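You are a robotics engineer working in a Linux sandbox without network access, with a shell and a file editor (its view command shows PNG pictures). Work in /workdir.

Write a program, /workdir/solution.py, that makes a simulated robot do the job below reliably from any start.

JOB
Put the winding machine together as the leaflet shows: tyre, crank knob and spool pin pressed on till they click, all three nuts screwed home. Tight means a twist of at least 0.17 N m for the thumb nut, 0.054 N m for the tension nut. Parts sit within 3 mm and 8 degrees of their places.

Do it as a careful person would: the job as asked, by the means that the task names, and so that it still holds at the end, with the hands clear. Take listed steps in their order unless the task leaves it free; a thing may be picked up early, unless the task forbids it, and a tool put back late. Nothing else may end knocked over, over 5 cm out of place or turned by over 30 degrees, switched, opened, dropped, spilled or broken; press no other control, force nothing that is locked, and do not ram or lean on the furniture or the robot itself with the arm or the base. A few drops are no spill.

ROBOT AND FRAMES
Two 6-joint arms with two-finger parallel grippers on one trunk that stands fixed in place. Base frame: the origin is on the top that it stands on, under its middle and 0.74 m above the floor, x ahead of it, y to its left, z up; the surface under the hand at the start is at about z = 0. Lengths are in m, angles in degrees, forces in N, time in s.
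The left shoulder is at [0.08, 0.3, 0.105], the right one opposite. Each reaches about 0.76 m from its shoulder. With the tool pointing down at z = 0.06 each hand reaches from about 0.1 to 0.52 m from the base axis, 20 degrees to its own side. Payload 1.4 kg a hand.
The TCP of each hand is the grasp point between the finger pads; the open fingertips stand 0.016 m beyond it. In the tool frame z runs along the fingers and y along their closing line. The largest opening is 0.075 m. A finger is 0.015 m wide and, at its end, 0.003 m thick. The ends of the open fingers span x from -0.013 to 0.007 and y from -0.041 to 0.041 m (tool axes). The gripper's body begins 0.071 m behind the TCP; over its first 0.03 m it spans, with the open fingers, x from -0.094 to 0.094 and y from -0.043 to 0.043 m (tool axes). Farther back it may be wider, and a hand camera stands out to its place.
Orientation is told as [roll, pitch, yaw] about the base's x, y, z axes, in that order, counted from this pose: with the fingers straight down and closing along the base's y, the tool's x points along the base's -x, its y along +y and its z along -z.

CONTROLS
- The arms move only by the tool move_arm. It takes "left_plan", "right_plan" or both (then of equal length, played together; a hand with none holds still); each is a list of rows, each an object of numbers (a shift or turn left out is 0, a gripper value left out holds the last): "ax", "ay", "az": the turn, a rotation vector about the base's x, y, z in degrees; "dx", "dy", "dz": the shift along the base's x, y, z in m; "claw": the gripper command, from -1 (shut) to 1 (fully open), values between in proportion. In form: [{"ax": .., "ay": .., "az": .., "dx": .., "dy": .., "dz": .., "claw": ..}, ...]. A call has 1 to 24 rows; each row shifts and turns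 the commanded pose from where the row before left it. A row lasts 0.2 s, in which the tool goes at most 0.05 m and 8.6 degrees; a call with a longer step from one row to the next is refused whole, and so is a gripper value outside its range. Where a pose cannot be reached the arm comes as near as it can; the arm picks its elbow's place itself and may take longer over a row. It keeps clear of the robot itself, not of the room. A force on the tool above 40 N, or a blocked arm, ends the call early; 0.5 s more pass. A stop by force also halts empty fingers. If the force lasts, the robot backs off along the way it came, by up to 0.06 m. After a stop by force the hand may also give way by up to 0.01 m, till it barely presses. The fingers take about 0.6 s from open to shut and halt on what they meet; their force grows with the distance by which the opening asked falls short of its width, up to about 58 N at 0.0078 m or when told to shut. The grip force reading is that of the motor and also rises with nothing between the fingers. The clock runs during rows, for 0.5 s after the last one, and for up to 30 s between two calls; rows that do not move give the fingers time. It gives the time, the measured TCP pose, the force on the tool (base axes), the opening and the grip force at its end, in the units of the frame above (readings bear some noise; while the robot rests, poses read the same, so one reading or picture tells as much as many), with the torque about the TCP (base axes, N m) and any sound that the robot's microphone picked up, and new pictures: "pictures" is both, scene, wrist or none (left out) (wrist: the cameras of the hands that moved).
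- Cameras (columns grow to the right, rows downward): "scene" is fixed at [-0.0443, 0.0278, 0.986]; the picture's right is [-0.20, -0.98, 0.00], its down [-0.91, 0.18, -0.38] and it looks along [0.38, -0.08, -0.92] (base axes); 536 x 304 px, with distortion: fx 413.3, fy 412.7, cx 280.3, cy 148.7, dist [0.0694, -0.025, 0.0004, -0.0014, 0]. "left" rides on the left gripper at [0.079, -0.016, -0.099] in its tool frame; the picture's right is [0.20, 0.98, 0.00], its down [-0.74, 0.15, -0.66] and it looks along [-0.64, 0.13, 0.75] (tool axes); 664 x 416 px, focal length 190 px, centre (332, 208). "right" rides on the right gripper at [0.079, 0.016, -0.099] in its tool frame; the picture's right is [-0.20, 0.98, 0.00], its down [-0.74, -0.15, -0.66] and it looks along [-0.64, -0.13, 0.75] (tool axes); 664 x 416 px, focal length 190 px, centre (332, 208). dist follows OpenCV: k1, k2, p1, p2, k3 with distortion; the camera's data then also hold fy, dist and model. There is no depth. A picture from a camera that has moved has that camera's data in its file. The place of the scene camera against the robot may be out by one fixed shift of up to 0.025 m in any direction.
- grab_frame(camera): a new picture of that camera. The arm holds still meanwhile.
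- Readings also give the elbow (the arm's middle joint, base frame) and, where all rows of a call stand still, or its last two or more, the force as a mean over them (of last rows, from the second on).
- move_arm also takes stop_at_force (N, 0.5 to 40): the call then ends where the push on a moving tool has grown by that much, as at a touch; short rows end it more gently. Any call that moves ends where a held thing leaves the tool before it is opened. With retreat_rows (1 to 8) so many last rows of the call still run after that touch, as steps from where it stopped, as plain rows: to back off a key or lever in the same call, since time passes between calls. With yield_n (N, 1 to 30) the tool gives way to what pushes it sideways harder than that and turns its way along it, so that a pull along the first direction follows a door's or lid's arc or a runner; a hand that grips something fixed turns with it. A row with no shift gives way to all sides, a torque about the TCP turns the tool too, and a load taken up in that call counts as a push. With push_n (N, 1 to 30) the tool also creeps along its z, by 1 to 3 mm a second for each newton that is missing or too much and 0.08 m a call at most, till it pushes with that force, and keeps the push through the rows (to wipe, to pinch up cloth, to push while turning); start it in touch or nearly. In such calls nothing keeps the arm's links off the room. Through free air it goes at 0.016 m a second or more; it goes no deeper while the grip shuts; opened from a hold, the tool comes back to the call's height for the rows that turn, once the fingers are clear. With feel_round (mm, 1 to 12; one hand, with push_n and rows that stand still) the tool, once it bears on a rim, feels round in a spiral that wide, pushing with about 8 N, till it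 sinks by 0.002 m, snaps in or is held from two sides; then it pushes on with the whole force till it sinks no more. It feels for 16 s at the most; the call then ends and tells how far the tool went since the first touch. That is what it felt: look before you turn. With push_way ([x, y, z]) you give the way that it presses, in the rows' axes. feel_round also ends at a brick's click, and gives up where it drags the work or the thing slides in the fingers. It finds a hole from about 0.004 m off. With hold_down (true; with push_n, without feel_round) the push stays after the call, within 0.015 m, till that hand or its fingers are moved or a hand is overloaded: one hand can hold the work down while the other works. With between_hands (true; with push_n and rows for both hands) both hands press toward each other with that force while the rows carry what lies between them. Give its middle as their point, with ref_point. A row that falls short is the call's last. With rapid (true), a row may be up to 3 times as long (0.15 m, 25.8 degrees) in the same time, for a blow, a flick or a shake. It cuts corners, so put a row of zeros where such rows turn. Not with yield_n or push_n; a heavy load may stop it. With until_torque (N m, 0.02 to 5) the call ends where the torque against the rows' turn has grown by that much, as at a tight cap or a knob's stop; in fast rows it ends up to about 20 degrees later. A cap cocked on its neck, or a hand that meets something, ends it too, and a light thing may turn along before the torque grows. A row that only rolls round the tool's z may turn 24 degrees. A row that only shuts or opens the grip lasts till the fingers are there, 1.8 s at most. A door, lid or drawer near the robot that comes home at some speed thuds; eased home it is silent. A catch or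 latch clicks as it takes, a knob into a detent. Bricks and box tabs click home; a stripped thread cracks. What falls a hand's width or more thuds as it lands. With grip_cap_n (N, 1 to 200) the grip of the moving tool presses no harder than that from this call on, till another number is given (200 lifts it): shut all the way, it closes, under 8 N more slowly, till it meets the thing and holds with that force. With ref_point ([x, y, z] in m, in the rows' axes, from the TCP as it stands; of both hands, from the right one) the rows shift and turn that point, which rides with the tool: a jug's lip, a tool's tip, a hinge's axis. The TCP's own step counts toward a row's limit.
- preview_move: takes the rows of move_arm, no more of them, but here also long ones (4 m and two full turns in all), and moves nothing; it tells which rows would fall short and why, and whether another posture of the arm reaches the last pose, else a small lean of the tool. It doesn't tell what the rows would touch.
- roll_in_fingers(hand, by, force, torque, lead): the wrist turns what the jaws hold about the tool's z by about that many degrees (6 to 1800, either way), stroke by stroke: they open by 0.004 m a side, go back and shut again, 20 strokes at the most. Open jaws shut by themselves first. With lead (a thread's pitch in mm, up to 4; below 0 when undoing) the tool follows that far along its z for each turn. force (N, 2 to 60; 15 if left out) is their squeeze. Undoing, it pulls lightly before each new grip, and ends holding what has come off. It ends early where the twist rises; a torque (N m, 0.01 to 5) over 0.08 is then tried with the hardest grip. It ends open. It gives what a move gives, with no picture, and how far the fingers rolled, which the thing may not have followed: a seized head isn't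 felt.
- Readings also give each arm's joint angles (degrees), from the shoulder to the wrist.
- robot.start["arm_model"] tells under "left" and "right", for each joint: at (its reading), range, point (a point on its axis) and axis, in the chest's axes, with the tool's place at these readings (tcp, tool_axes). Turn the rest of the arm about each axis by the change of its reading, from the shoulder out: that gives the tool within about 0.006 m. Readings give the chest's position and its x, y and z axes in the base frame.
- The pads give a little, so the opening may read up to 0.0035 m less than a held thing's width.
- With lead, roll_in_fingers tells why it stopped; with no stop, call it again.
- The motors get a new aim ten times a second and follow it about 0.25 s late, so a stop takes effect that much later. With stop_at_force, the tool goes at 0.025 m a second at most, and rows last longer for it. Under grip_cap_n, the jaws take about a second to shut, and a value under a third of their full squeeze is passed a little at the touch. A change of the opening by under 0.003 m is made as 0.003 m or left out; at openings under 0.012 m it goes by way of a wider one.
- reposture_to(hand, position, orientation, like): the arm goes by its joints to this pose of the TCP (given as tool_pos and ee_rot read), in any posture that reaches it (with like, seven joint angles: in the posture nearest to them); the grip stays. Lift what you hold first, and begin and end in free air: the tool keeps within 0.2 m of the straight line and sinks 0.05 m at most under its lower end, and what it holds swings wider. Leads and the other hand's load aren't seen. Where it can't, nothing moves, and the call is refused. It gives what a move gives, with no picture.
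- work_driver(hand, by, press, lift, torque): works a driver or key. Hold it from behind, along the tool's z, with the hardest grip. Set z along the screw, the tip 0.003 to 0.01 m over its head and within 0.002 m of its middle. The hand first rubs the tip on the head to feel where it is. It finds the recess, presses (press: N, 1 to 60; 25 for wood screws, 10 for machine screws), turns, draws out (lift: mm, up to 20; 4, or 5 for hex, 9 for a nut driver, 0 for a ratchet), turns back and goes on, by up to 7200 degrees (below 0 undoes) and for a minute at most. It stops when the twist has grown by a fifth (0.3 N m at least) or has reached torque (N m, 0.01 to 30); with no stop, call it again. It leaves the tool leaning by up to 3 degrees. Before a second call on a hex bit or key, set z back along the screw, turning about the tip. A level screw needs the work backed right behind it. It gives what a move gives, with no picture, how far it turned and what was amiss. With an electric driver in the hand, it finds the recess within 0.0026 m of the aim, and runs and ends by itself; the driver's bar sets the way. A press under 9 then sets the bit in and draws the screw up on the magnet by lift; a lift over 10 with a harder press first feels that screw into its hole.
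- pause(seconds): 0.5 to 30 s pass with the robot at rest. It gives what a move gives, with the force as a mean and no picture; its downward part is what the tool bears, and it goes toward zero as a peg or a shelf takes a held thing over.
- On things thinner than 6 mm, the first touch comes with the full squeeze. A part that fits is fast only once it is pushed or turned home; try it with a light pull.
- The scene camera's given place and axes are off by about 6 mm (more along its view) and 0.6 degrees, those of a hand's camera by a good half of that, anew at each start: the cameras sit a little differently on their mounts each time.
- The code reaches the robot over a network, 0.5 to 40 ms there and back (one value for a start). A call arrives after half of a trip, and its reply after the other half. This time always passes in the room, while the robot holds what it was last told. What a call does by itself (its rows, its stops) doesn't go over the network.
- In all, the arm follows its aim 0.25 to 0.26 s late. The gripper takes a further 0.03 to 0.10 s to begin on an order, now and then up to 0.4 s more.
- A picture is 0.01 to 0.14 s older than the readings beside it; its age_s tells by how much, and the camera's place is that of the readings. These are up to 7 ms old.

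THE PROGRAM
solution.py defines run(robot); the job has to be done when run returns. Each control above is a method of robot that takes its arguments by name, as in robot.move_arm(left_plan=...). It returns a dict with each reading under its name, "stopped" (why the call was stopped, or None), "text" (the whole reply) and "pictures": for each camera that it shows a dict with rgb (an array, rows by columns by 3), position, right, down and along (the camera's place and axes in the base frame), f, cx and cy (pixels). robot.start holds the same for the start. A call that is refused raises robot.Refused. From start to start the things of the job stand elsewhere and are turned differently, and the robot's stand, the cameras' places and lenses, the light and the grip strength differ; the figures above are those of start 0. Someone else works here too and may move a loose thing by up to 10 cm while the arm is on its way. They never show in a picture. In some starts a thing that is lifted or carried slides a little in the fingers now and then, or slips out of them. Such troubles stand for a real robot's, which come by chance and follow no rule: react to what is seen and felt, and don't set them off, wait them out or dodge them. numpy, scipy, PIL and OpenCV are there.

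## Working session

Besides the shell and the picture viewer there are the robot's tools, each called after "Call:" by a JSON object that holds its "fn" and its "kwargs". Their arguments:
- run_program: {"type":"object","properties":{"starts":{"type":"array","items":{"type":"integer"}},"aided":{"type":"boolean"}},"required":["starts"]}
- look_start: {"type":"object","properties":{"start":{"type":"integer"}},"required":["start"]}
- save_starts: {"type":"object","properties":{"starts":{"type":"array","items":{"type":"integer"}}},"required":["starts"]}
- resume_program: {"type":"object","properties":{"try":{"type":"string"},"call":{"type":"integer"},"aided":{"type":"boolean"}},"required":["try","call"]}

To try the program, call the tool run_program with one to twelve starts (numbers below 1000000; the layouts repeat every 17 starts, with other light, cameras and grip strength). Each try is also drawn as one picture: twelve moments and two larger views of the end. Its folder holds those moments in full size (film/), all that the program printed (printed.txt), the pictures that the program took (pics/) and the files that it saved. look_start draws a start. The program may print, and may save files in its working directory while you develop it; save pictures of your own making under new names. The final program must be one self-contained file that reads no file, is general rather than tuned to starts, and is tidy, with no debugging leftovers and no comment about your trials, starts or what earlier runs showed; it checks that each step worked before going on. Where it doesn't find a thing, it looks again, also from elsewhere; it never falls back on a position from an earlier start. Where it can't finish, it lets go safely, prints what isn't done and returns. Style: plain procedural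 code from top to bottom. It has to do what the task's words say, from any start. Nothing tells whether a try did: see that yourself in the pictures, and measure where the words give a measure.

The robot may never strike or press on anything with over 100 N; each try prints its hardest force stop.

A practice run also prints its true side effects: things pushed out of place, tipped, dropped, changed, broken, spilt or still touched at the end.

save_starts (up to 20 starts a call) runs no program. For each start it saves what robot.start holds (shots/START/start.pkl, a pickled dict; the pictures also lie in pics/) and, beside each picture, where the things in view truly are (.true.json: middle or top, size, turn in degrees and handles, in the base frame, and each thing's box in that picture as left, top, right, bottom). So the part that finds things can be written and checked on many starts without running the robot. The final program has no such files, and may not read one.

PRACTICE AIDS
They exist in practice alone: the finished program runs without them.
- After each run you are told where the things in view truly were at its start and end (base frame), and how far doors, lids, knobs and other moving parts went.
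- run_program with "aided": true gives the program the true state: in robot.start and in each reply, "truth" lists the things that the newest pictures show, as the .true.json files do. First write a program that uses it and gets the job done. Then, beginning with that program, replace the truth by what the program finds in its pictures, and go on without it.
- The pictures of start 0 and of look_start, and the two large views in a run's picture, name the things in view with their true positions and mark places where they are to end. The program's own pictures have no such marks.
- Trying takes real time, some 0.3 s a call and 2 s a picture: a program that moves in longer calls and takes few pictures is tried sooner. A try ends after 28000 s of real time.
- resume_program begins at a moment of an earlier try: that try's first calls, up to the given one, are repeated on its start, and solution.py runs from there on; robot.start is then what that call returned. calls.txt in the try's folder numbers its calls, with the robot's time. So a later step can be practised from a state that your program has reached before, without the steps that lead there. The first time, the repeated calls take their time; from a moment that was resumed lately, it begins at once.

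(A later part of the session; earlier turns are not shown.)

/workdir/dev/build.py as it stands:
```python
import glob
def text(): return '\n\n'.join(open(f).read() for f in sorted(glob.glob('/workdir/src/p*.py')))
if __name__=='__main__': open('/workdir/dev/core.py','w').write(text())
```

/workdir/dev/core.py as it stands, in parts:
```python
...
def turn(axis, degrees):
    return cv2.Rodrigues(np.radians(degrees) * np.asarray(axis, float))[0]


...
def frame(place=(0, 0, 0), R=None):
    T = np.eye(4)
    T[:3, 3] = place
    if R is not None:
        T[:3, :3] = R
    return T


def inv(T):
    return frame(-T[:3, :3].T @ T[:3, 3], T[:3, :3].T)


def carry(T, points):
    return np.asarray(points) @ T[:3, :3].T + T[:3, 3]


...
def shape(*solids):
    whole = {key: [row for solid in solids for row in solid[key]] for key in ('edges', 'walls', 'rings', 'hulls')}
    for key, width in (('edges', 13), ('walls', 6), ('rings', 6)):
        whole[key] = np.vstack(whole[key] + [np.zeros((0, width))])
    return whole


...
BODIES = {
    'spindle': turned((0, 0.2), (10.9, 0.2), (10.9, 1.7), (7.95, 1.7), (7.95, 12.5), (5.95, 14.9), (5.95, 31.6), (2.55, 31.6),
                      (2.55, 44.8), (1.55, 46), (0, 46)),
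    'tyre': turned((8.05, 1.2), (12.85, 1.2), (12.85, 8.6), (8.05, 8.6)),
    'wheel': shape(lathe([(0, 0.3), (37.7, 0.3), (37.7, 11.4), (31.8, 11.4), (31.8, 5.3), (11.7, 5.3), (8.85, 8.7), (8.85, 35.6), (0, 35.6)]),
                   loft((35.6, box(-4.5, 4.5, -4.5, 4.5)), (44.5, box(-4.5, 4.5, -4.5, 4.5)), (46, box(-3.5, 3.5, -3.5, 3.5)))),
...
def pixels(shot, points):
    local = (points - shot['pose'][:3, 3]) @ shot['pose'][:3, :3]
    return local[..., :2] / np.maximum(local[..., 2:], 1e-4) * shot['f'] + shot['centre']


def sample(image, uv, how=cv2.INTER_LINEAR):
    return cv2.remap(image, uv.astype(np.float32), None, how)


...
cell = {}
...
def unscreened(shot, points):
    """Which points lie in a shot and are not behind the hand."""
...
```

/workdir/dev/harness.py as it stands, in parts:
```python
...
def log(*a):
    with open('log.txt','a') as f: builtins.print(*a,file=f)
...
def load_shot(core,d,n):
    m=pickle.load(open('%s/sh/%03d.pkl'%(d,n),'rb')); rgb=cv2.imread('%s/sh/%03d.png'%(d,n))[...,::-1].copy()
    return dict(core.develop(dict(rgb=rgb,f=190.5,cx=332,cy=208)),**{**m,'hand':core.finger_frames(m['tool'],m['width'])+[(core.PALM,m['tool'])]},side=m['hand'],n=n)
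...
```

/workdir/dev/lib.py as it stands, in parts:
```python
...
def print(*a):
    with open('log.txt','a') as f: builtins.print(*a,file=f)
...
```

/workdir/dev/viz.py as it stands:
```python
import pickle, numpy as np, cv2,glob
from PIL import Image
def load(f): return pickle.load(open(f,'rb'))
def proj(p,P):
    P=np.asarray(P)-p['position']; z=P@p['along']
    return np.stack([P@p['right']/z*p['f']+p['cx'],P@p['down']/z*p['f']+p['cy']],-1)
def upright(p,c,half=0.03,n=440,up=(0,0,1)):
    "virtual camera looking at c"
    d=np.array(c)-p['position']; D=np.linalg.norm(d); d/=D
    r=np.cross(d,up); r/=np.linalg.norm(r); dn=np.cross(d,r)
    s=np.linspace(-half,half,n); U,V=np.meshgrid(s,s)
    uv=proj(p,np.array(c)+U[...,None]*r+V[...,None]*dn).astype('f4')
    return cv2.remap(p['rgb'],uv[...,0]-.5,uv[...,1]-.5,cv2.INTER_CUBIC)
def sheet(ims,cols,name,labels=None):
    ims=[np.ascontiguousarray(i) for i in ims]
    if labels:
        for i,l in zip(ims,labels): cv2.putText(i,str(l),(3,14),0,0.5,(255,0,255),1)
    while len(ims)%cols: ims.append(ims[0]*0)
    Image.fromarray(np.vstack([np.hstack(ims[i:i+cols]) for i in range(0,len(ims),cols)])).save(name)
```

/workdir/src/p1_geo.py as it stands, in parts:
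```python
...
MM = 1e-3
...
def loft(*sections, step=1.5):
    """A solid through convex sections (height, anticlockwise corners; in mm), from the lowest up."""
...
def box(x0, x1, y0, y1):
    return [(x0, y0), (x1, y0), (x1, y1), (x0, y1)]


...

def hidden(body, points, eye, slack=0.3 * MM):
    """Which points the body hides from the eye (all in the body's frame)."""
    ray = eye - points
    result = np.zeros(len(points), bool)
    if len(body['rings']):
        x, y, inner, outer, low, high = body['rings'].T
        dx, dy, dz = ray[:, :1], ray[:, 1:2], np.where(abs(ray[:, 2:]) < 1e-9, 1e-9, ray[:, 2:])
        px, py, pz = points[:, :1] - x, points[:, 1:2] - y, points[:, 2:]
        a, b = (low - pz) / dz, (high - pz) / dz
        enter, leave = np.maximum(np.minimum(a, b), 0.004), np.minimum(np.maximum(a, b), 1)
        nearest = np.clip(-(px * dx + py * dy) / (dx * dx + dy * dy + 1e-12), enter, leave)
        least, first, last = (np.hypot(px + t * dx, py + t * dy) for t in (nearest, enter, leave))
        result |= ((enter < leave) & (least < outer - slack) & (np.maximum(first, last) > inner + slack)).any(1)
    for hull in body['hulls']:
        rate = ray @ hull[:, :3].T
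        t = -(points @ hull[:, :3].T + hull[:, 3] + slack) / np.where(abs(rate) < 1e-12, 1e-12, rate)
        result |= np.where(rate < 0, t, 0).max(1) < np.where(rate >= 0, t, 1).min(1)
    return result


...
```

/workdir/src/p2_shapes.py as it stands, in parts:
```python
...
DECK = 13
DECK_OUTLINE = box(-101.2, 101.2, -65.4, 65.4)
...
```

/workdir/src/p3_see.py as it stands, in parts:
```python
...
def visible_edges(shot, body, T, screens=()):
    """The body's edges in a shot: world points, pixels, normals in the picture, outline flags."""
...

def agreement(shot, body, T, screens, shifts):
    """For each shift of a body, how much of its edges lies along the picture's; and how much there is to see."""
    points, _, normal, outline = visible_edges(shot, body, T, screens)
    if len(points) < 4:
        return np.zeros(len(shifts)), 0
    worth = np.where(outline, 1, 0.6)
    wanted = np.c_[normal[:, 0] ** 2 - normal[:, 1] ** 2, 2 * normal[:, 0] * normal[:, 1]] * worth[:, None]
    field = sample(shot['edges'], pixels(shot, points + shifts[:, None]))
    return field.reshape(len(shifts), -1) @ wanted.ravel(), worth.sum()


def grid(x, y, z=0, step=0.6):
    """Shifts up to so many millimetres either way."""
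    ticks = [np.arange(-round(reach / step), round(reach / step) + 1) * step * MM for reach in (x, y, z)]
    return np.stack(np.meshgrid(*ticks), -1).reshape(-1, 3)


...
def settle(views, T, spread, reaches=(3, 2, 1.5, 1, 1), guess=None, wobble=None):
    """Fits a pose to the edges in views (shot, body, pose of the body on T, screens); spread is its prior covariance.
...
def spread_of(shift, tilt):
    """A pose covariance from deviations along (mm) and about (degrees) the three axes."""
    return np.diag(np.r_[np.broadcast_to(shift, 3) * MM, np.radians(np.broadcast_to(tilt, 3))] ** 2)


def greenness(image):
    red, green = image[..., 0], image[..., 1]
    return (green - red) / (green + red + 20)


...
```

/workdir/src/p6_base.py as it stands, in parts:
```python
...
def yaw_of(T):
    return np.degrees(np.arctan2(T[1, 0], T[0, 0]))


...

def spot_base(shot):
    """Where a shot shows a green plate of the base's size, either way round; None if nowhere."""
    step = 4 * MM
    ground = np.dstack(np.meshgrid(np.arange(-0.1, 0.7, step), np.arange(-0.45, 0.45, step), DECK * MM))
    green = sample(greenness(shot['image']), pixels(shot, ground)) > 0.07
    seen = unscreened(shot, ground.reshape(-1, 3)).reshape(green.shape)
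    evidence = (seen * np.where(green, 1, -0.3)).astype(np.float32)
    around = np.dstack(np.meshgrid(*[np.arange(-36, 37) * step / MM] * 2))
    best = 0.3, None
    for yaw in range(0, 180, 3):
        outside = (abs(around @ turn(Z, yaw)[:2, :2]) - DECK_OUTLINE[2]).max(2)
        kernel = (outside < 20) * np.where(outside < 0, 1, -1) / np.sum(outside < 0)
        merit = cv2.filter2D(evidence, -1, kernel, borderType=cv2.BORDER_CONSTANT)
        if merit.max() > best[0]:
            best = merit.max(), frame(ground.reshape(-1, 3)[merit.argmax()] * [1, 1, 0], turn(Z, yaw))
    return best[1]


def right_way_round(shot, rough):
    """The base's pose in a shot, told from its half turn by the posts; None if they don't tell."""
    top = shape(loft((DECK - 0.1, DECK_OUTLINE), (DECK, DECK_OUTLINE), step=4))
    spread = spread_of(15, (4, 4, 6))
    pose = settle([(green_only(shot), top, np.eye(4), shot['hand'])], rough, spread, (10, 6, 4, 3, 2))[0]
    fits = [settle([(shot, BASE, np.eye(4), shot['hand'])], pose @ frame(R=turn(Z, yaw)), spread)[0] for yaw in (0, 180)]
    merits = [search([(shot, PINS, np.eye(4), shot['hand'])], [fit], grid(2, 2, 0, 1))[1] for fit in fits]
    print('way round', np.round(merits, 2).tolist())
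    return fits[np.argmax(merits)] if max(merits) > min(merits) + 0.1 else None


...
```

Call:
{"fn": "run_program", "kwargs": {"starts": [14,15,16], "aided": true}}

```text
start 14: the program ran to its end; ended at 94 s after 97 calls; force stops 0; side effects: none; picture: runs/015_start14/film.png
truly, at the start (base frame, m): winding machine base middle [0.239, -0.089, 0.027], turned -28.0 degrees; winder spindle middle [0.214, 0.161, 0.029], turned 30.0 degrees; drive wheel middle [0.281, -0.284, 0.029], turned -88.0 degrees; spacer middle [0.321, -0.413, 0.016], turned -154.0 degrees; bearing bar middle [0.363, -0.335, 0.017], turned -88.0 degrees; crank arm middle [0.205, -0.325, 0.016], turned -13.0 degrees; steel bobbin middle [0.302, 0.11, 0.012], turned 126.0 degrees; tension disc middle [0.297, 0.212, 0.016], turned -90.0 degrees; tension disc middle [0.297, 0.15, 0.016], turned -90.0 degrees; winder spool middle [0.375, 0.212, 0.028], turned -90.0 degrees; rubber tyre middle [0.084, 0.155, 0.005], turned 155.0 degrees; thumb nut middle [0.295, -0.368, 0.013], turned 60.0 degrees; crank knob middle [0.139, 0.119, 0.008], turned 173.0 degrees; tension nut middle [0.343, 0.088, 0.013], turned -165.0 degrees; spool pin middle [0.202, 0.081, 0.015], turned 154.0 degrees; wheel tray middle [0.278, -0.339, 0.007], turned -88.0 degrees
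truly, at the end (base frame, m): winding machine base middle [0.239, -0.089, 0.027], turned -28.0 degrees; winder spindle middle [0.214, 0.161, 0.029], turned 30.0 degrees; drive wheel middle [0.281, -0.284, 0.029], turned -88.0 degrees; spacer middle [0.174, -0.433, 0.016], turned 154.0 degrees; spacer middle [0.321, -0.413, 0.016], turned -154.0 degrees; bearing bar middle [0.363, -0.335, 0.017], turned -88.0 degrees; crank arm middle [0.205, -0.325, 0.016], turned -13.0 degrees; steel bobbin middle [0.302, 0.11, 0.012], turned 126.0 degrees; tension disc middle [0.297, 0.212, 0.016], turned -90.0 degrees; tension disc middle [0.297, 0.15, 0.016], turned -90.0 degrees; winder spool middle [0.375, 0.212, 0.028], turned -90.0 degrees; rubber tyre middle [0.084, 0.155, 0.005], turned 155.0 degrees; thumb nut middle [0.295, -0.368, 0.013], turned 60.0 degrees; thumb nut middle [0.245, -0.381, 0.013], turned 52.0 degrees; crank knob middle [0.139, 0.119, 0.008], turned 173.0 degrees; tension nut middle [0.343, 0.088, 0.013], turned -165.0 degrees

start 15: the program ran to its end; ended at 87 s after 96 calls; force stops 0; side effects: none; picture: runs/015_start15/film.png
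truly, at the start (base frame, m): winding machine base middle [0.378, -0.039, 0.027], turned -24.0 degrees; winder spindle middle [0.215, 0.171, 0.023], turned 78.0 degrees; drive wheel middle [0.352, -0.24, 0.029], turned -90.0 degrees; spacer middle [0.476, -0.314, 0.01], turned 147.0 degrees; spacer middle [0.289, -0.246, 0.016], turned 66.0 degrees; bearing bar middle [0.432, -0.295, 0.017], turned -90.0 degrees; crank arm middle [0.246, -0.211, 0.016], turned -107.0 degrees; steel bobbin middle [0.301, 0.264, 0.012], turned 73.0 degrees; tension disc middle [0.347, 0.262, 0.016], turned -90.0 degrees; tension disc middle [0.347, 0.2, 0.016], turned -90.0 degrees; winder spool middle [0.405, 0.262, 0.028], turned -13.0 degrees; rubber tyre middle [0.3, 0.15, 0.011], turned -118.0 degrees; thumb nut middle [0.244, -0.307, 0.013], turned 139.0 degrees; thumb nut middle [0.254, -0.38, 0.013], turned 96.0 degrees; crank knob middle [0.135, 0.17, 0.008], turned 158.0 degrees; tension nut middle [0.478, 0.215, 0.009], turned -153.0 degrees
truly, at the end (base frame, m): winding machine base middle [0.378, -0.039, 0.027], turned -24.0 degrees; winder spindle middle [0.215, 0.171, 0.023], turned 78.0 degrees; drive wheel middle [0.352, -0.24, 0.029], turned -90.0 degrees; spacer middle [0.476, -0.314, 0.01], turned 147.0 degrees; spacer middle [0.289, -0.246, 0.016], turned 66.0 degrees; bearing bar middle [0.432, -0.295, 0.017], turned -90.0 degrees; crank arm middle [0.246, -0.211, 0.016], turned -107.0 degrees; steel bobbin middle [0.301, 0.264, 0.012], turned 73.0 degrees; tension disc middle [0.347, 0.262, 0.016], turned -90.0 degrees; tension disc middle [0.347, 0.2, 0.016], turned -90.0 degrees; winder spool middle [0.405, 0.262, 0.028], turned -13.0 degrees; rubber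 tyre middle [0.3, 0.15, 0.011], turned -118.0 degrees; thumb nut middle [0.244, -0.307, 0.013], turned 139.0 degrees; thumb nut middle [0.254, -0.38, 0.013], turned 96.0 degrees; crank knob middle [0.135, 0.17, 0.008], turned 158.0 degrees; tension nut middle [0.478, 0.215, 0.009], turned -153.0 degrees

start 16: the program ran to its end; ended at 85 s after 96 calls; force stops 0; side effects: none; picture: runs/015_start16/film.png
truly, at the start (base frame, m): winding machine base middle [0.299, -0.01, 0.027], turned 5.0 degrees; winder spindle middle [0.162, 0.244, 0.023], turned 96.0 degrees; drive wheel middle [0.352, -0.19, 0.029], turned -90.0 degrees; spacer middle [0.219, -0.348, 0.01], turned -67.0 degrees; spacer middle [0.473, -0.369, 0.01], turned -9.0 degrees; bearing bar middle [0.432, -0.245, 0.017], turned -90.0 degrees; crank arm middle [0.386, -0.332, 0.016], turned -111.0 degrees; steel bobbin middle [0.277, 0.324, 0.012], turned -85.0 degrees; tension disc middle [0.352, 0.33, 0.016], turned -85.0 degrees; tension disc middle [0.357, 0.268, 0.016], turned -85.0 degrees; winder spool middle [0.43, 0.337, 0.028], turned -85.0 degrees; rubber tyre middle [0.154, 0.302, 0.005], turned -81.0 degrees; thumb nut middle [0.282, -0.265, 0.013], turned -90.0 degrees; thumb nut middle [0.261, -0.32, 0.013], turned -54.0 degrees; crank knob middle [0.264, 0.193, 0.014], turned -81.0 degrees; tension nut middle [0.458, 0.191, 0.013], turned -44.0 degrees
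truly, at the end (base frame, m): winding machine base middle [0.299, -0.01, 0.027], turned 5.0 degrees; winder spindle middle [0.162, 0.244, 0.023], turned 96.0 degrees; drive wheel middle [0.352, -0.19, 0.029], turned -90.0 degrees; spacer middle [0.219, -0.348, 0.01], turned -67.0 degrees; spacer middle [0.473, -0.369, 0.01], turned -9.0 degrees; bearing bar middle [0.432, -0.245, 0.017], turned -90.0 degrees; crank arm middle [0.386, -0.332, 0.016], turned -111.0 degrees; steel bobbin middle [0.277, 0.324, 0.012], turned -85.0 degrees; tension disc middle [0.352, 0.33, 0.016], turned -85.0 degrees; tension disc middle [0.357, 0.268, 0.016], turned -85.0 degrees; winder spool middle [0.43, 0.337, 0.028], turned -85.0 degrees; rubber tyre middle [0.154, 0.302, 0.005], turned -81.0 degrees; thumb nut middle [0.282, -0.265, 0.013], turned -90.0 degrees; thumb nut middle [0.261, -0.32, 0.013], turned -54.0 degrees; crank knob middle [0.264, 0.193, 0.014], turned -81.0 degrees; tension nut middle [0.458, 0.191, 0.013], turned -44.0 degrees
```

```bash
cd /workdir; for d in runs/014_start* runs/015_start*; do echo $d $(grep -E 'FOUND|LEARN|way' $d/log.txt | tr '\n' ' ') none=$(grep -c 'None$' $d/log.txt); done
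```

```text
runs/014_start1 way round [0.41, -0.0] FOUND True LEARN True way round [0.46, -0.02] LEARN True none=1
runs/014_start10 way round [0.42, 0.01] FOUND True LEARN True way round [0.19, 0.04] LEARN True none=1
runs/014_start11 way round [0.4, -0.02] FOUND True LEARN True way round [0.45, -0.03] LEARN True none=0
runs/014_start12 way round [0.09, 0.45] FOUND True LEARN True way round [0.0, 0.43] LEARN True none=1
runs/014_start13 way round [0.22, -0.0] FOUND True LEARN True way round [0.38, -0.03] LEARN True none=0
runs/014_start2 way round [0.03, 0.52] FOUND True LEARN True way round [0.03, 0.26] LEARN True none=1
runs/014_start4 way round [0.05, 0.32] FOUND True LEARN True way round [-0.0, 0.26] LEARN True none=1
runs/014_start5 way round [0.5, -0.0] FOUND True LEARN True way round [0.42, 0.04] LEARN True none=0
runs/014_start6 way round [0.38, 0.06] FOUND True LEARN True way round [0.28, 0.03] LEARN True none=1
runs/014_start7 way round [0.0, 0.54] FOUND True LEARN True way round [0.0, 0.47] LEARN True none=0
runs/014_start8 way round [0.02, 0.47] FOUND True LEARN True way round [0.01, 0.56] LEARN True none=1
runs/014_start9 way round [0.51, 0.01] FOUND True LEARN True way round [0.39, -0.02] LEARN True none=0
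runs/015_start14 way round [-0.03, 0.44] FOUND True LEARN True way round [0.03, 0.48] LEARN True none=2
runs/015_start15 way round [-0.02, 0.22] FOUND True LEARN True way round [0.04, 0.3] LEARN True none=0
runs/015_start16 way round [0.46, -0.01] FOUND True LEARN True way round [0.42, 0.01] LEARN True none=1
```

```bash
cd /workdir; cat > dev/data.py <<'E'
from harness import *
import core,glob,re
from core import *
TN={'spindle':'winder spindle','tyre':'rubber tyre','wheel':'drive wheel','bar':'bearing bar','disc':'tension disc','crank':'crank arm','knob':'crank knob','bobbin':'steel bobbin','spool':'winder spool'}
NT={v:k for k,v in TN.items()}
def folder(s): return sorted(glob.glob('/workdir/runs/01[345]_start%d'%s))[-1]
def load(s,hand=None,d=None):
    d=d or folder(s); arms,places,truth=pickle.load(open(d+'/cell.pkl','rb')); cell.update(arms=arms,places=places); shots=[]; T={}
    for n,h in re.findall(r'SURVEY (\d+) (\w+)',open(d+'/log.txt').read()):
        m=pickle.load(open('%s/sh/%03d.pkl'%(d,int(n)),'rb'))
        for k,v in m['truth'].items():
            for t in v:
                L=T.setdefault(NT.get(k,k),[])
                L[:]=[o for o in L if np.linalg.norm(np.subtract(o['centre'],t['centre']))>0.012]+[t]
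        if hand in(None,h):
            sh=load_shot(core,d,int(n)); sh['arm']=arms[h]; shots.append(sh)
    b=T['winding machine base'][0]; M=places[0]@inv(frame(np.r_[b['centre'][:2],0],turn(Z,b['yaw'])))
    for L in T.values():
        for t in L: t['own']=carry(M,np.array(t['centre']))
    return shots,T,M
E
cat > tmp/top.py <<'E'
import sys; sys.path.insert(0,'/workdir/dev')
from data import *
from viz import sheet
ims=[];lab=[]
for s in map(int,sys.argv[1:]):
    shots,T,M=load(s); st=0.0016
    g=np.dstack(np.meshgrid(np.arange(0.66,-0.03,-st),np.arange(0.62,-0.62,-st),0.004,indexing='ij'))
    acc=np.zeros(g.shape);W=np.zeros(g.shape[:2])
    for sh in shots:
        small=g[::4,::4]; seen=cv2.resize(unscreened(sh,small.reshape(-1,3)).reshape(small.shape[:2]).astype(np.float32),g.shape[1::-1])
        seen=cv2.erode(seen,np.ones((9,9)))
        v=g-sh['pose'][:3,3]; w=seen*(0.2/np.linalg.norm(v,axis=2))**14
        acc+=sample(sh['image'],pixels(sh,g))*w[...,None];W+=w
    im=(acc/np.maximum(W,1e-30)[...,None]).astype(np.uint8)
    for x in(0.1,0.2,0.3,0.4,0.5): cv2.line(im,(0,int((0.66-x)/st)),(8,int((0.66-x)/st)),(255,0,255),1)
    ims.append(im);lab.append(str(s)); print(s,{k:[(t['centre'],t['size'],t['yaw']) for t in v] for k,v in T.items() if k not in BODIES and 'base' not in k})
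sheet(ims,2,'/workdir/tmp/a.png',lab)
E
OMP_NUM_THREADS=1 python tmp/top.py 1 2 4 6 7 12 14 15
```

```text
1 {}
2 {}
4 {}
6 {}
7 {}
12 {}Traceback (most recent call last):
  File "/workdir/tmp/top.py", line 16, in <module>
    ims.append(im);lab.append(str(s)); print(s,{k:[(t['centre'],t['size'],t['yaw']) for t in v] for k,v in T.items() if k not in BODIES and 'base' not in k})
                                                                ~^^^^^^^^
KeyError: 'size'
```

View /workdir/tmp/a.png

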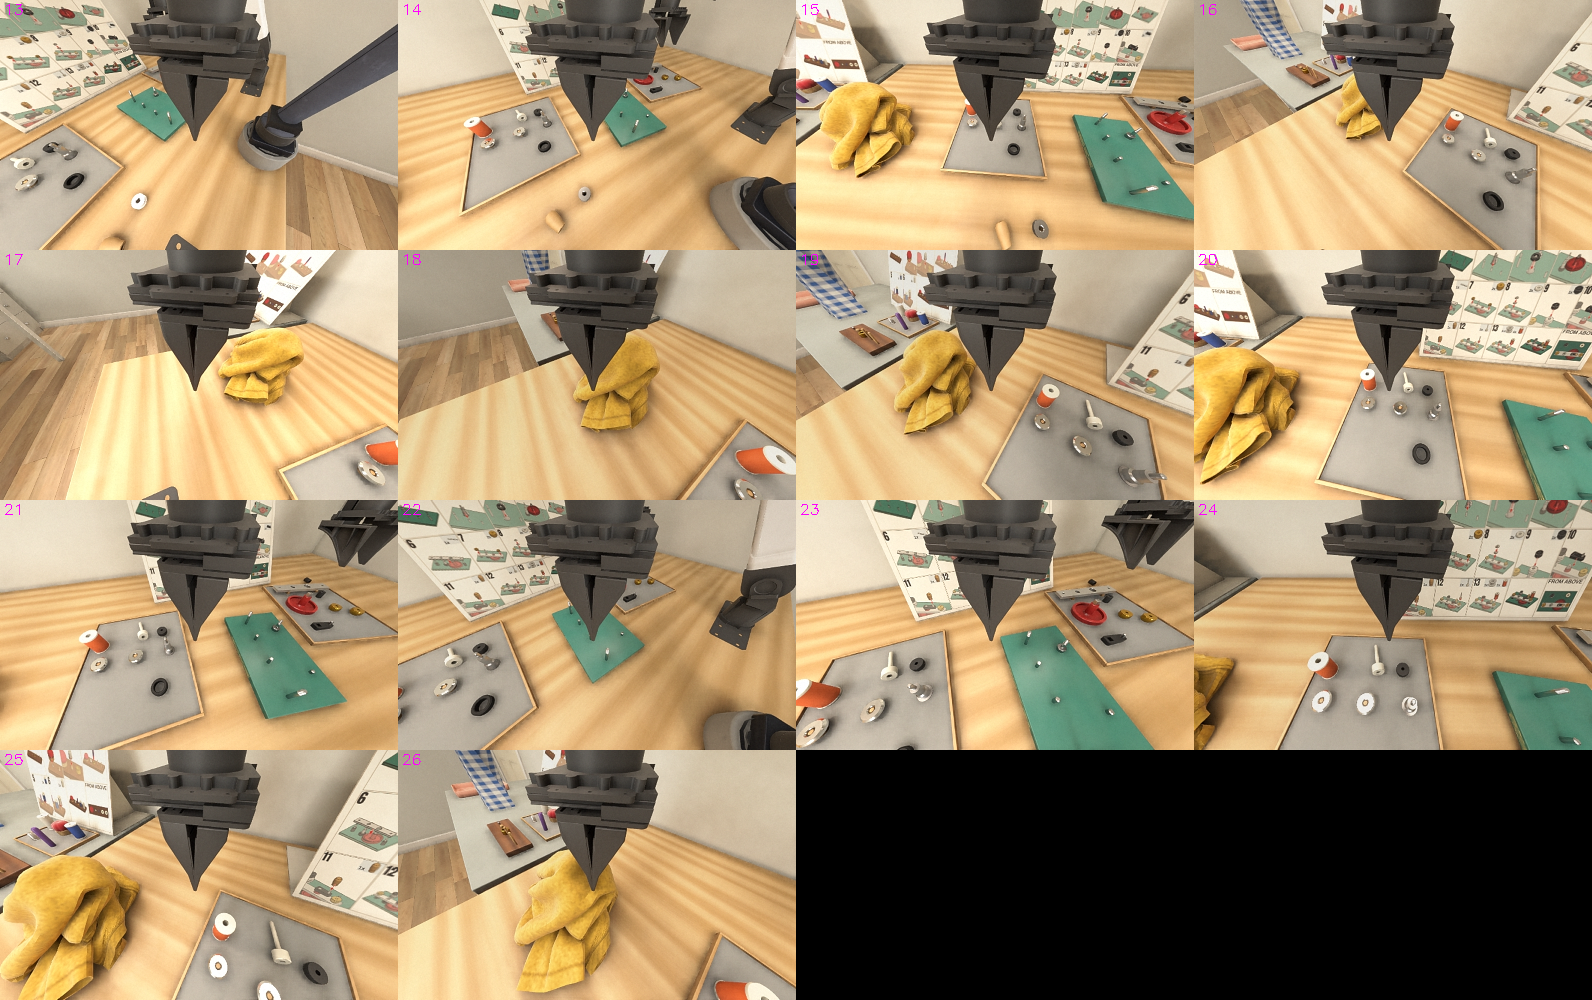

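```bash
cd /workdir; sed -i "s/(t\['centre'\],t\['size'\],t\['yaw'\])/t/" tmp/top.py; OMP_NUM_THREADS=1 python tmp/top.py 1 2 4 6 7 12 14 15 | cut -c1-600
```

```text
1 {}
2 {}
4 {}
6 {}
7 {}
12 {}
14 {'wheel tray': [{'name': 'wheel tray', 'centre': [0.278, -0.339, 0.007], 'size': [0.23, 0.24, 0.013], 'yaw': -88.0, 'tilt': 0, 'foot_top_z': [0.0, 0.013], 'own': array([ 0.3, -0.3,  0. ])}], 'yellow t-shirt': [{'name': 'yellow t-shirt', 'centre': [0.291, 0.457, 0.032], 'corners': [[0.174, 0.41, 0.008], [0.247, 0.358, 0.002], [0.391, 0.528, 0.004], [0.342, 0.558, 0.004]], 'top_z': 0.111, 'own_corners': [[0.287, 0.536, 0.001], [0.295, 0.464, 0.001], [0.193, 0.408, 0.001], [0.368, 0.512, 0.001]], 'lies_open': 0.2, 'neck': [0.268, 0.373, 0.005], 'own': array([0.3, 0.5, 0. ])}], 'spindle tray': 
15 {}
```

View /workdir/tmp/a.png

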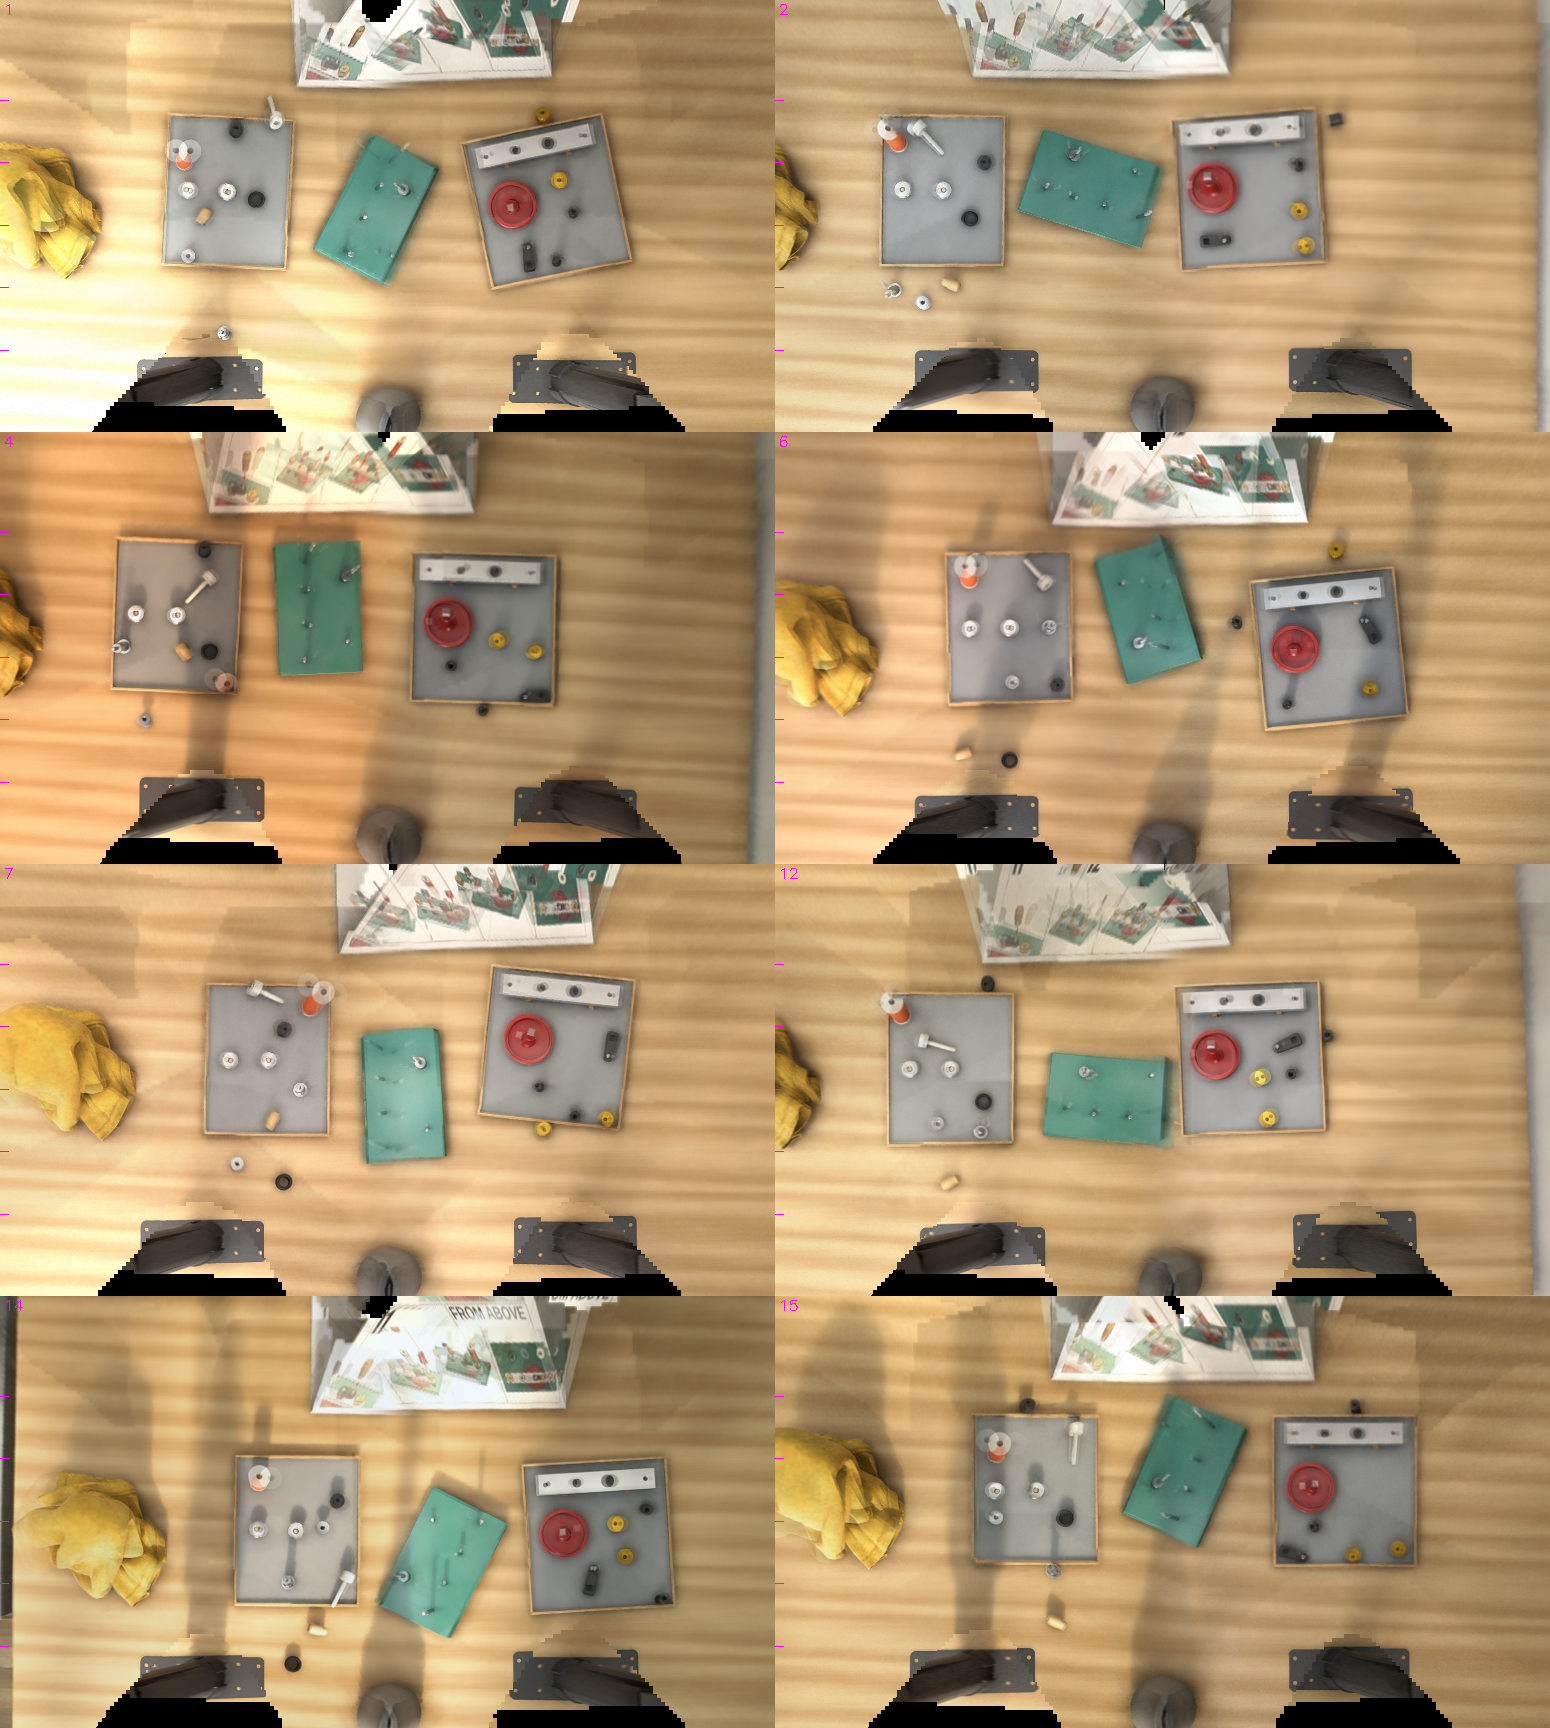

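```bash
cd /workdir
python - <<'E'
s=open('src/p3_see.py').read()
old=s[s.index("def agreement"):s.index("def grid")]
new='''def agreement(shot, body, T, screens, shifts):
    """For each shift of a body, how much of its edges lies along the picture's; and how much there is to see."""
    points, _, normal, outline = visible_edges(shot, body, T, screens)
    if len(points) < 4:
        return np.zeros(len(shifts)), 0
    worth = np.where(outline, 1, 0.6)
    wanted = np.c_[normal[:, 0] ** 2 - normal[:, 1] ** 2, 2 * normal[:, 0] * normal[:, 1]] * worth[:, None]
    R, eye = shot['pose'][:3, :3], shot['pose'][:3, 3]
    lens = np.array([[shot['f'], 0, 0], [0, shot['f'], 0], [*shot['centre'], 1]])
    u, v, depth = (np.add.outer(a, b) for a, b in zip(np.float32(shifts @ R @ lens).T, np.float32((points - eye) @ R @ lens).T))
    field = cv2.remap(shot['edges'], u / depth, v / depth, cv2.INTER_LINEAR)
    return field.reshape(len(shifts), -1) @ np.float32(wanted.ravel()), worth.sum()


'''
s=s.replace(old,new); open('src/p3_see.py','w').write(s)
s=open('src/p1_geo.py').read()
s=s.replace('''def hidden(body''','''def depth_in(body, points):
    """How far inside the body each point lies; below zero, about how far outside."""
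    x, y, inner, outer, low, high = body['rings'].T
    radius, z = np.hypot(points[:, :1] - x, points[:, 1:2] - y), points[:, 2:]
    depths = [np.minimum(np.minimum(np.where(inner > 0, radius - inner, 1), outer - radius), np.minimum(z - low, high - z))]
    depths += [-(points @ hull[:, :3].T + hull[:, 3]).max(1, keepdims=True) for hull in body['hulls']]
    return np.hstack(depths).max(1)


def hidden(body''')
open('src/p1_geo.py','w').write(s)
s=open('src/p2_shapes.py').read()
s+='''TRAY_FLOOR, TRAY_RIM = 6, 13
TRAYS = [shape(loft((0, box(-120, 120, -half, half)), (TRAY_FLOOR, box(-120, 120, -half, half)), step=400),
               *[loft((0, side), (TRAY_RIM, side), step=4)
                 for side in (box(-120, -115, -half, half), box(115, 120, -half, half),
                              box(-120, 120, -half, 5 - half), box(-120, 120, half - 5, half))]) for half in (100, 115)]
'''
open('src/p2_shapes.py','w').write(s)
s=open('src/p6_base.py').read()
old=s[s.index("def spot_base"):s.index("def right_way_round")]
new='''def ground_map(shot, image, height):
    """An image of a shot laid out on the ground, and where the shot shows that ground."""
    points = GROUND + height * MM * Z
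    return sample(image, pixels(shot, points)), unscreened(shot, points.reshape(-1, 3)).reshape(points.shape[:2])


def spot_rectangle(evidence, halves):
    """Where on the ground the evidence fills a rectangle and stops at its sides, and how well."""
    around = np.dstack(np.meshgrid(*[np.arange(-48, 49) * GROUND_STEP / MM] * 2))
    best = -1, None
    for yaw in range(-90, 90, 3):
        outside = (abs(around @ turn(Z, yaw)[:2, :2]) - halves).max(2)
        kernel = (outside < 20) * np.where(outside < 0, 1, -1) / np.sum(outside < 0)
        merit = cv2.filter2D(np.float32(evidence), -1, kernel, borderType=cv2.BORDER_CONSTANT)
        if merit.max() > best[0]:
            best = merit.max(), frame(GROUND.reshape(-1, 3)[merit.argmax()], turn(Z, yaw))
    return best[1], best[0]


def spot_base(shot):
    """Where a shot shows a green plate of the base's size, either way round; None if nowhere."""
    green, seen = ground_map(shot, greenness(shot['image']), DECK)
    pose, merit = spot_rectangle(seen * np.where(green > 0.07, 1, -0.3), DECK_OUTLINE[2])
    return pose if merit > 0.3 else None


'''
s=s.replace(old,new).replace("PINS =","GROUND_STEP = 4 * MM\nGROUND = np.dstack(np.meshgrid(np.arange(0, 0.62, GROUND_STEP), np.arange(-0.62, 0.62, GROUND_STEP), 0))\nPINS =")
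open('src/p6_base.py','w').write(s)
E
cat > src/p7_find.py <<'E'
def ground_blend(shots, images, height):
    """One map of the ground from an image of each shot, the nearer shots counting more."""
    total, weights = 0, 1e-9
    for shot, image in zip(shots, images):
        values, seen = ground_map(shot, image, height)
        weight = cv2.erode(np.float32(seen), np.ones((3, 3))) * (0.25 / np.linalg.norm(GROUND - shot['pose'][:3, 3], axis=2)) ** 6
        total, weights = total + weight * values, weights + weight
    return total / weights, weights > 0.1


def nearest_shots(shots, place, count):
    """The shots that show a place best."""
    around = place + grid(15, 15, 0, 15) + 10 * MM * Z
    worth = [unscreened(shot, around).mean() ** 2 / np.linalg.norm(place - shot['pose'][:3, 3]) for shot in shots]
    return [shots[k] for k in np.argsort(worth)[::-1][:count] if worth[k] > max(1.5, 0.55 * max(worth))]


def find_tray(shots, side):
    """The grey tray on one side, as (body, pose); None if there is none."""
    warmth, seen = ground_blend(shots, [(s['image'][..., 0] - s['image'][..., 2]) / (s['image'].sum(2) + 30) for s in shots], TRAY_FLOOR)
    near = seen & (GROUND[..., 0] > 0.1) & (GROUND[..., 0] < 0.5) & (side * (GROUND[..., 1] - cell['places'][-1][1, 3]) > 0.05)
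    threshold = np.mean(np.percentile(warmth[near], [8, 70]))
    fits = []
    for body in TRAYS:
        rough, merit = spot_rectangle(near * np.where(warmth < threshold, 1, -0.5), body['edges'][:, :2].max(0) / MM - 5)
        views = [(shot, body, np.eye(4), shot['hand']) for shot in nearest_shots(shots, rough[:3, 3], 5)]
        if merit > 0.3 and views:
            pose, _, found = settle(views, rough, spread_of((5, 5, 1), (0.2, 0.2, 3)), (5, 3, 2, 1.5), wobble=spread_of(1, 0.2))
            fits.append((found, body, pose))
            print('tray', merit, found, pose[:3, 3] * 1e3, yaw_of(pose), (pose - rough)[:3, 3] * 1e3)
    return max(fits, key=lambda fit: fit[0])[1:] if fits else None


def roundness(shot):
    """Per pixel, how much edge there is round about that doesn't run one way."""
    blurred = cv2.GaussianBlur(np.dstack([shot['edges'], np.linalg.norm(shot['edges'], axis=2)]), (0, 0), 5)
    return blurred[..., 2] - np.linalg.norm(blurred[..., :2], axis=2)


def likely_places(shots):
    """Places on the ground where something small seems to lie, the likeliest first."""
    evidence, seen = ground_blend(shots, [roundness(shot) for shot in shots], 10)
    evidence = cv2.GaussianBlur(np.float32(evidence * seen), (0, 0), 0.7)
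    peaks = (evidence >= cv2.dilate(evidence, np.ones((7, 7)))) & (evidence > 0.03)
    return GROUND[peaks][np.argsort(-evidence[peaks])], evidence
E
python dev/build.py; cat > tmp/t1.py <<'E'
import sys; sys.path.insert(0,'/workdir/dev')
from data import *
from viz import sheet
core.print=builtins.print
ims=[];lab=[]
for s in map(int,sys.argv[1:]):
  for hand in('left','right'):
    shots,T,M=load(s,hand); t0=time.time(); side=shots[0]['arm']['side']
    tr=find_tray(shots,side); t1=time.time(); P,ev=likely_places(shots); t2=time.time()
    out=[]
    for k,L in T.items():
        for t in L:
            if k in BODIES and (t['centre'][1]-T['winding machine base'][0]['centre'][1])*side>0:
                d=np.linalg.norm((P-t['own'])[:,:2],axis=1); i=d.argmin(); out.append('%s %d/%.0f/%.2f'%(k[:9],i,d[i]*1e3,ev[round(P[i,1]/.004+155),round(P[i,0]/.004)]))
    print(s,hand,len(P),'t %.1f %.1f'%(t1-t0,t2-t1),out)
    im=np.clip(ev.T[::-1,::-1]*1200,0,255).astype(np.uint8); ims.append(cv2.resize(np.dstack([im]*3),None,fx=2,fy=2));lab.append(str(s))
sheet(ims,2,'/workdir/tmp/a.png',lab)
E
OMP_NUM_THREADS=1 python tmp/t1.py 1 4 14
```

```text
tray 1.1229358 0.5117939726249823 [351.8 257.1  -1.7] -2.971145835655409 [-0.2  1.1 -1.7]
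tray 0.9465359 0.2919962752910006 [351.3 243.3  -1.5] -2.839411848859246 [-0.7 -0.7 -1.5]
1 left 186 t 0.8 0.5 ['spindle 2/6/0.26', 'bobbin 20/7/0.19', 'disc 11/6/0.21', 'disc 10/9/0.22', 'spool 60/21/0.12', 'tyre 42/4/0.15', 'knob 30/9/0.18', 'tension n 9/11/0.22']
tray 0.87165874 0.37032294049702047 [ 338.7 -271.1   -1.3] 12.587514933955223 [-1.3  0.9 -1.3]
tray 0.9845084 0.49056041828485186 [ 336.7 -255.3   -2.8] 11.662145279515581 [ 0.7  0.7 -2.8]
1 right 206 t 0.8 0.6 ['wheel 13/5/0.19', 'spacer 2/3/0.25', 'spacer 4/1/0.24', 'bar 30/24/0.15', 'crank 6/17/0.22', 'thumb nut 3/10/0.25', 'thumb nut 22/1/0.17']
tray 1.1166972 0.49656277768638807 [363.7 336.6  -1.6] -2.613613591162178 [-0.3  0.6 -1.6]
tray 0.9496013 0.26048437542880326 [364.1 331.6  -1.3] -1.2899555831015488 [ 0.1 -0.4 -1.3]
4 left 143 t 0.8 0.5 ['spindle 2/10/0.27', 'bobbin 0/2/0.27', 'disc 4/9/0.25', 'disc 13/7/0.23', 'spool 76/20/0.10', 'tyre 48/9/0.15', 'knob 29/10/0.18', 'tension n 6/13/0.24', 'spool pin 12/20/0.23']
tray 0.8460247 0.32124121833119124 [ 342.4 -171.2   -0.9] -0.07151058689290123 [-1.6  0.8 -0.9]
tray 0.93907493 0.4479675983007449 [ 344.1 -153.4   -2.6] -0.8987719978966042 [ 0.1 -1.4 -2.6]
4 right 163 t 0.9 0.5 ['wheel 11/8/0.19', 'spacer 2/3/0.26', 'spacer 0/4/0.27', 'bar 21/20/0.18', 'crank 8/17/0.21', 'thumb nut 15/3/0.19', 'thumb nut 10/2/0.21']
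tray 1.1517358 0.48577954998602424 [283.3 147.1  -1.9] -0.1252087145785996 [-0.7 -0.9 -1.9]
tray 0.97783095 0.2498859592881501 [282.9 140.6  -1.1] -0.20137700831641078 [-1.1 -3.4 -1.1]
14 left 161 t 0.8 0.5 ['spindle 0/2/0.27', 'bobbin 4/9/0.25', 'disc 1/7/0.26', 'disc 5/6/0.25', 'spool 56/12/0.14', 'tyre 42/6/0.16', 'knob 3/6/0.25', 'tension n 14/10/0.21', 'spool pin 27/26/0.18']
tray 0.8471559 0.42130227369587864 [ 277.8 -351.    -1.5] 3.5604768981216304 [-2.2  1.  -1.5]
tray 0.96029735 0.5158379243416916 [ 276.1 -335.9   -1.9] 3.3156445469542644 [ 0.1  0.1 -1.9]
14 right 132 t 0.8 0.5 ['wheel 30/4/0.19', 'spacer 0/3/0.28', 'spacer 11/3/0.24', 'bar 58/23/0.12', 'crank 24/13/0.20', 'thumb nut 34/5/0.17', 'thumb nut 27/3/0.19']
```

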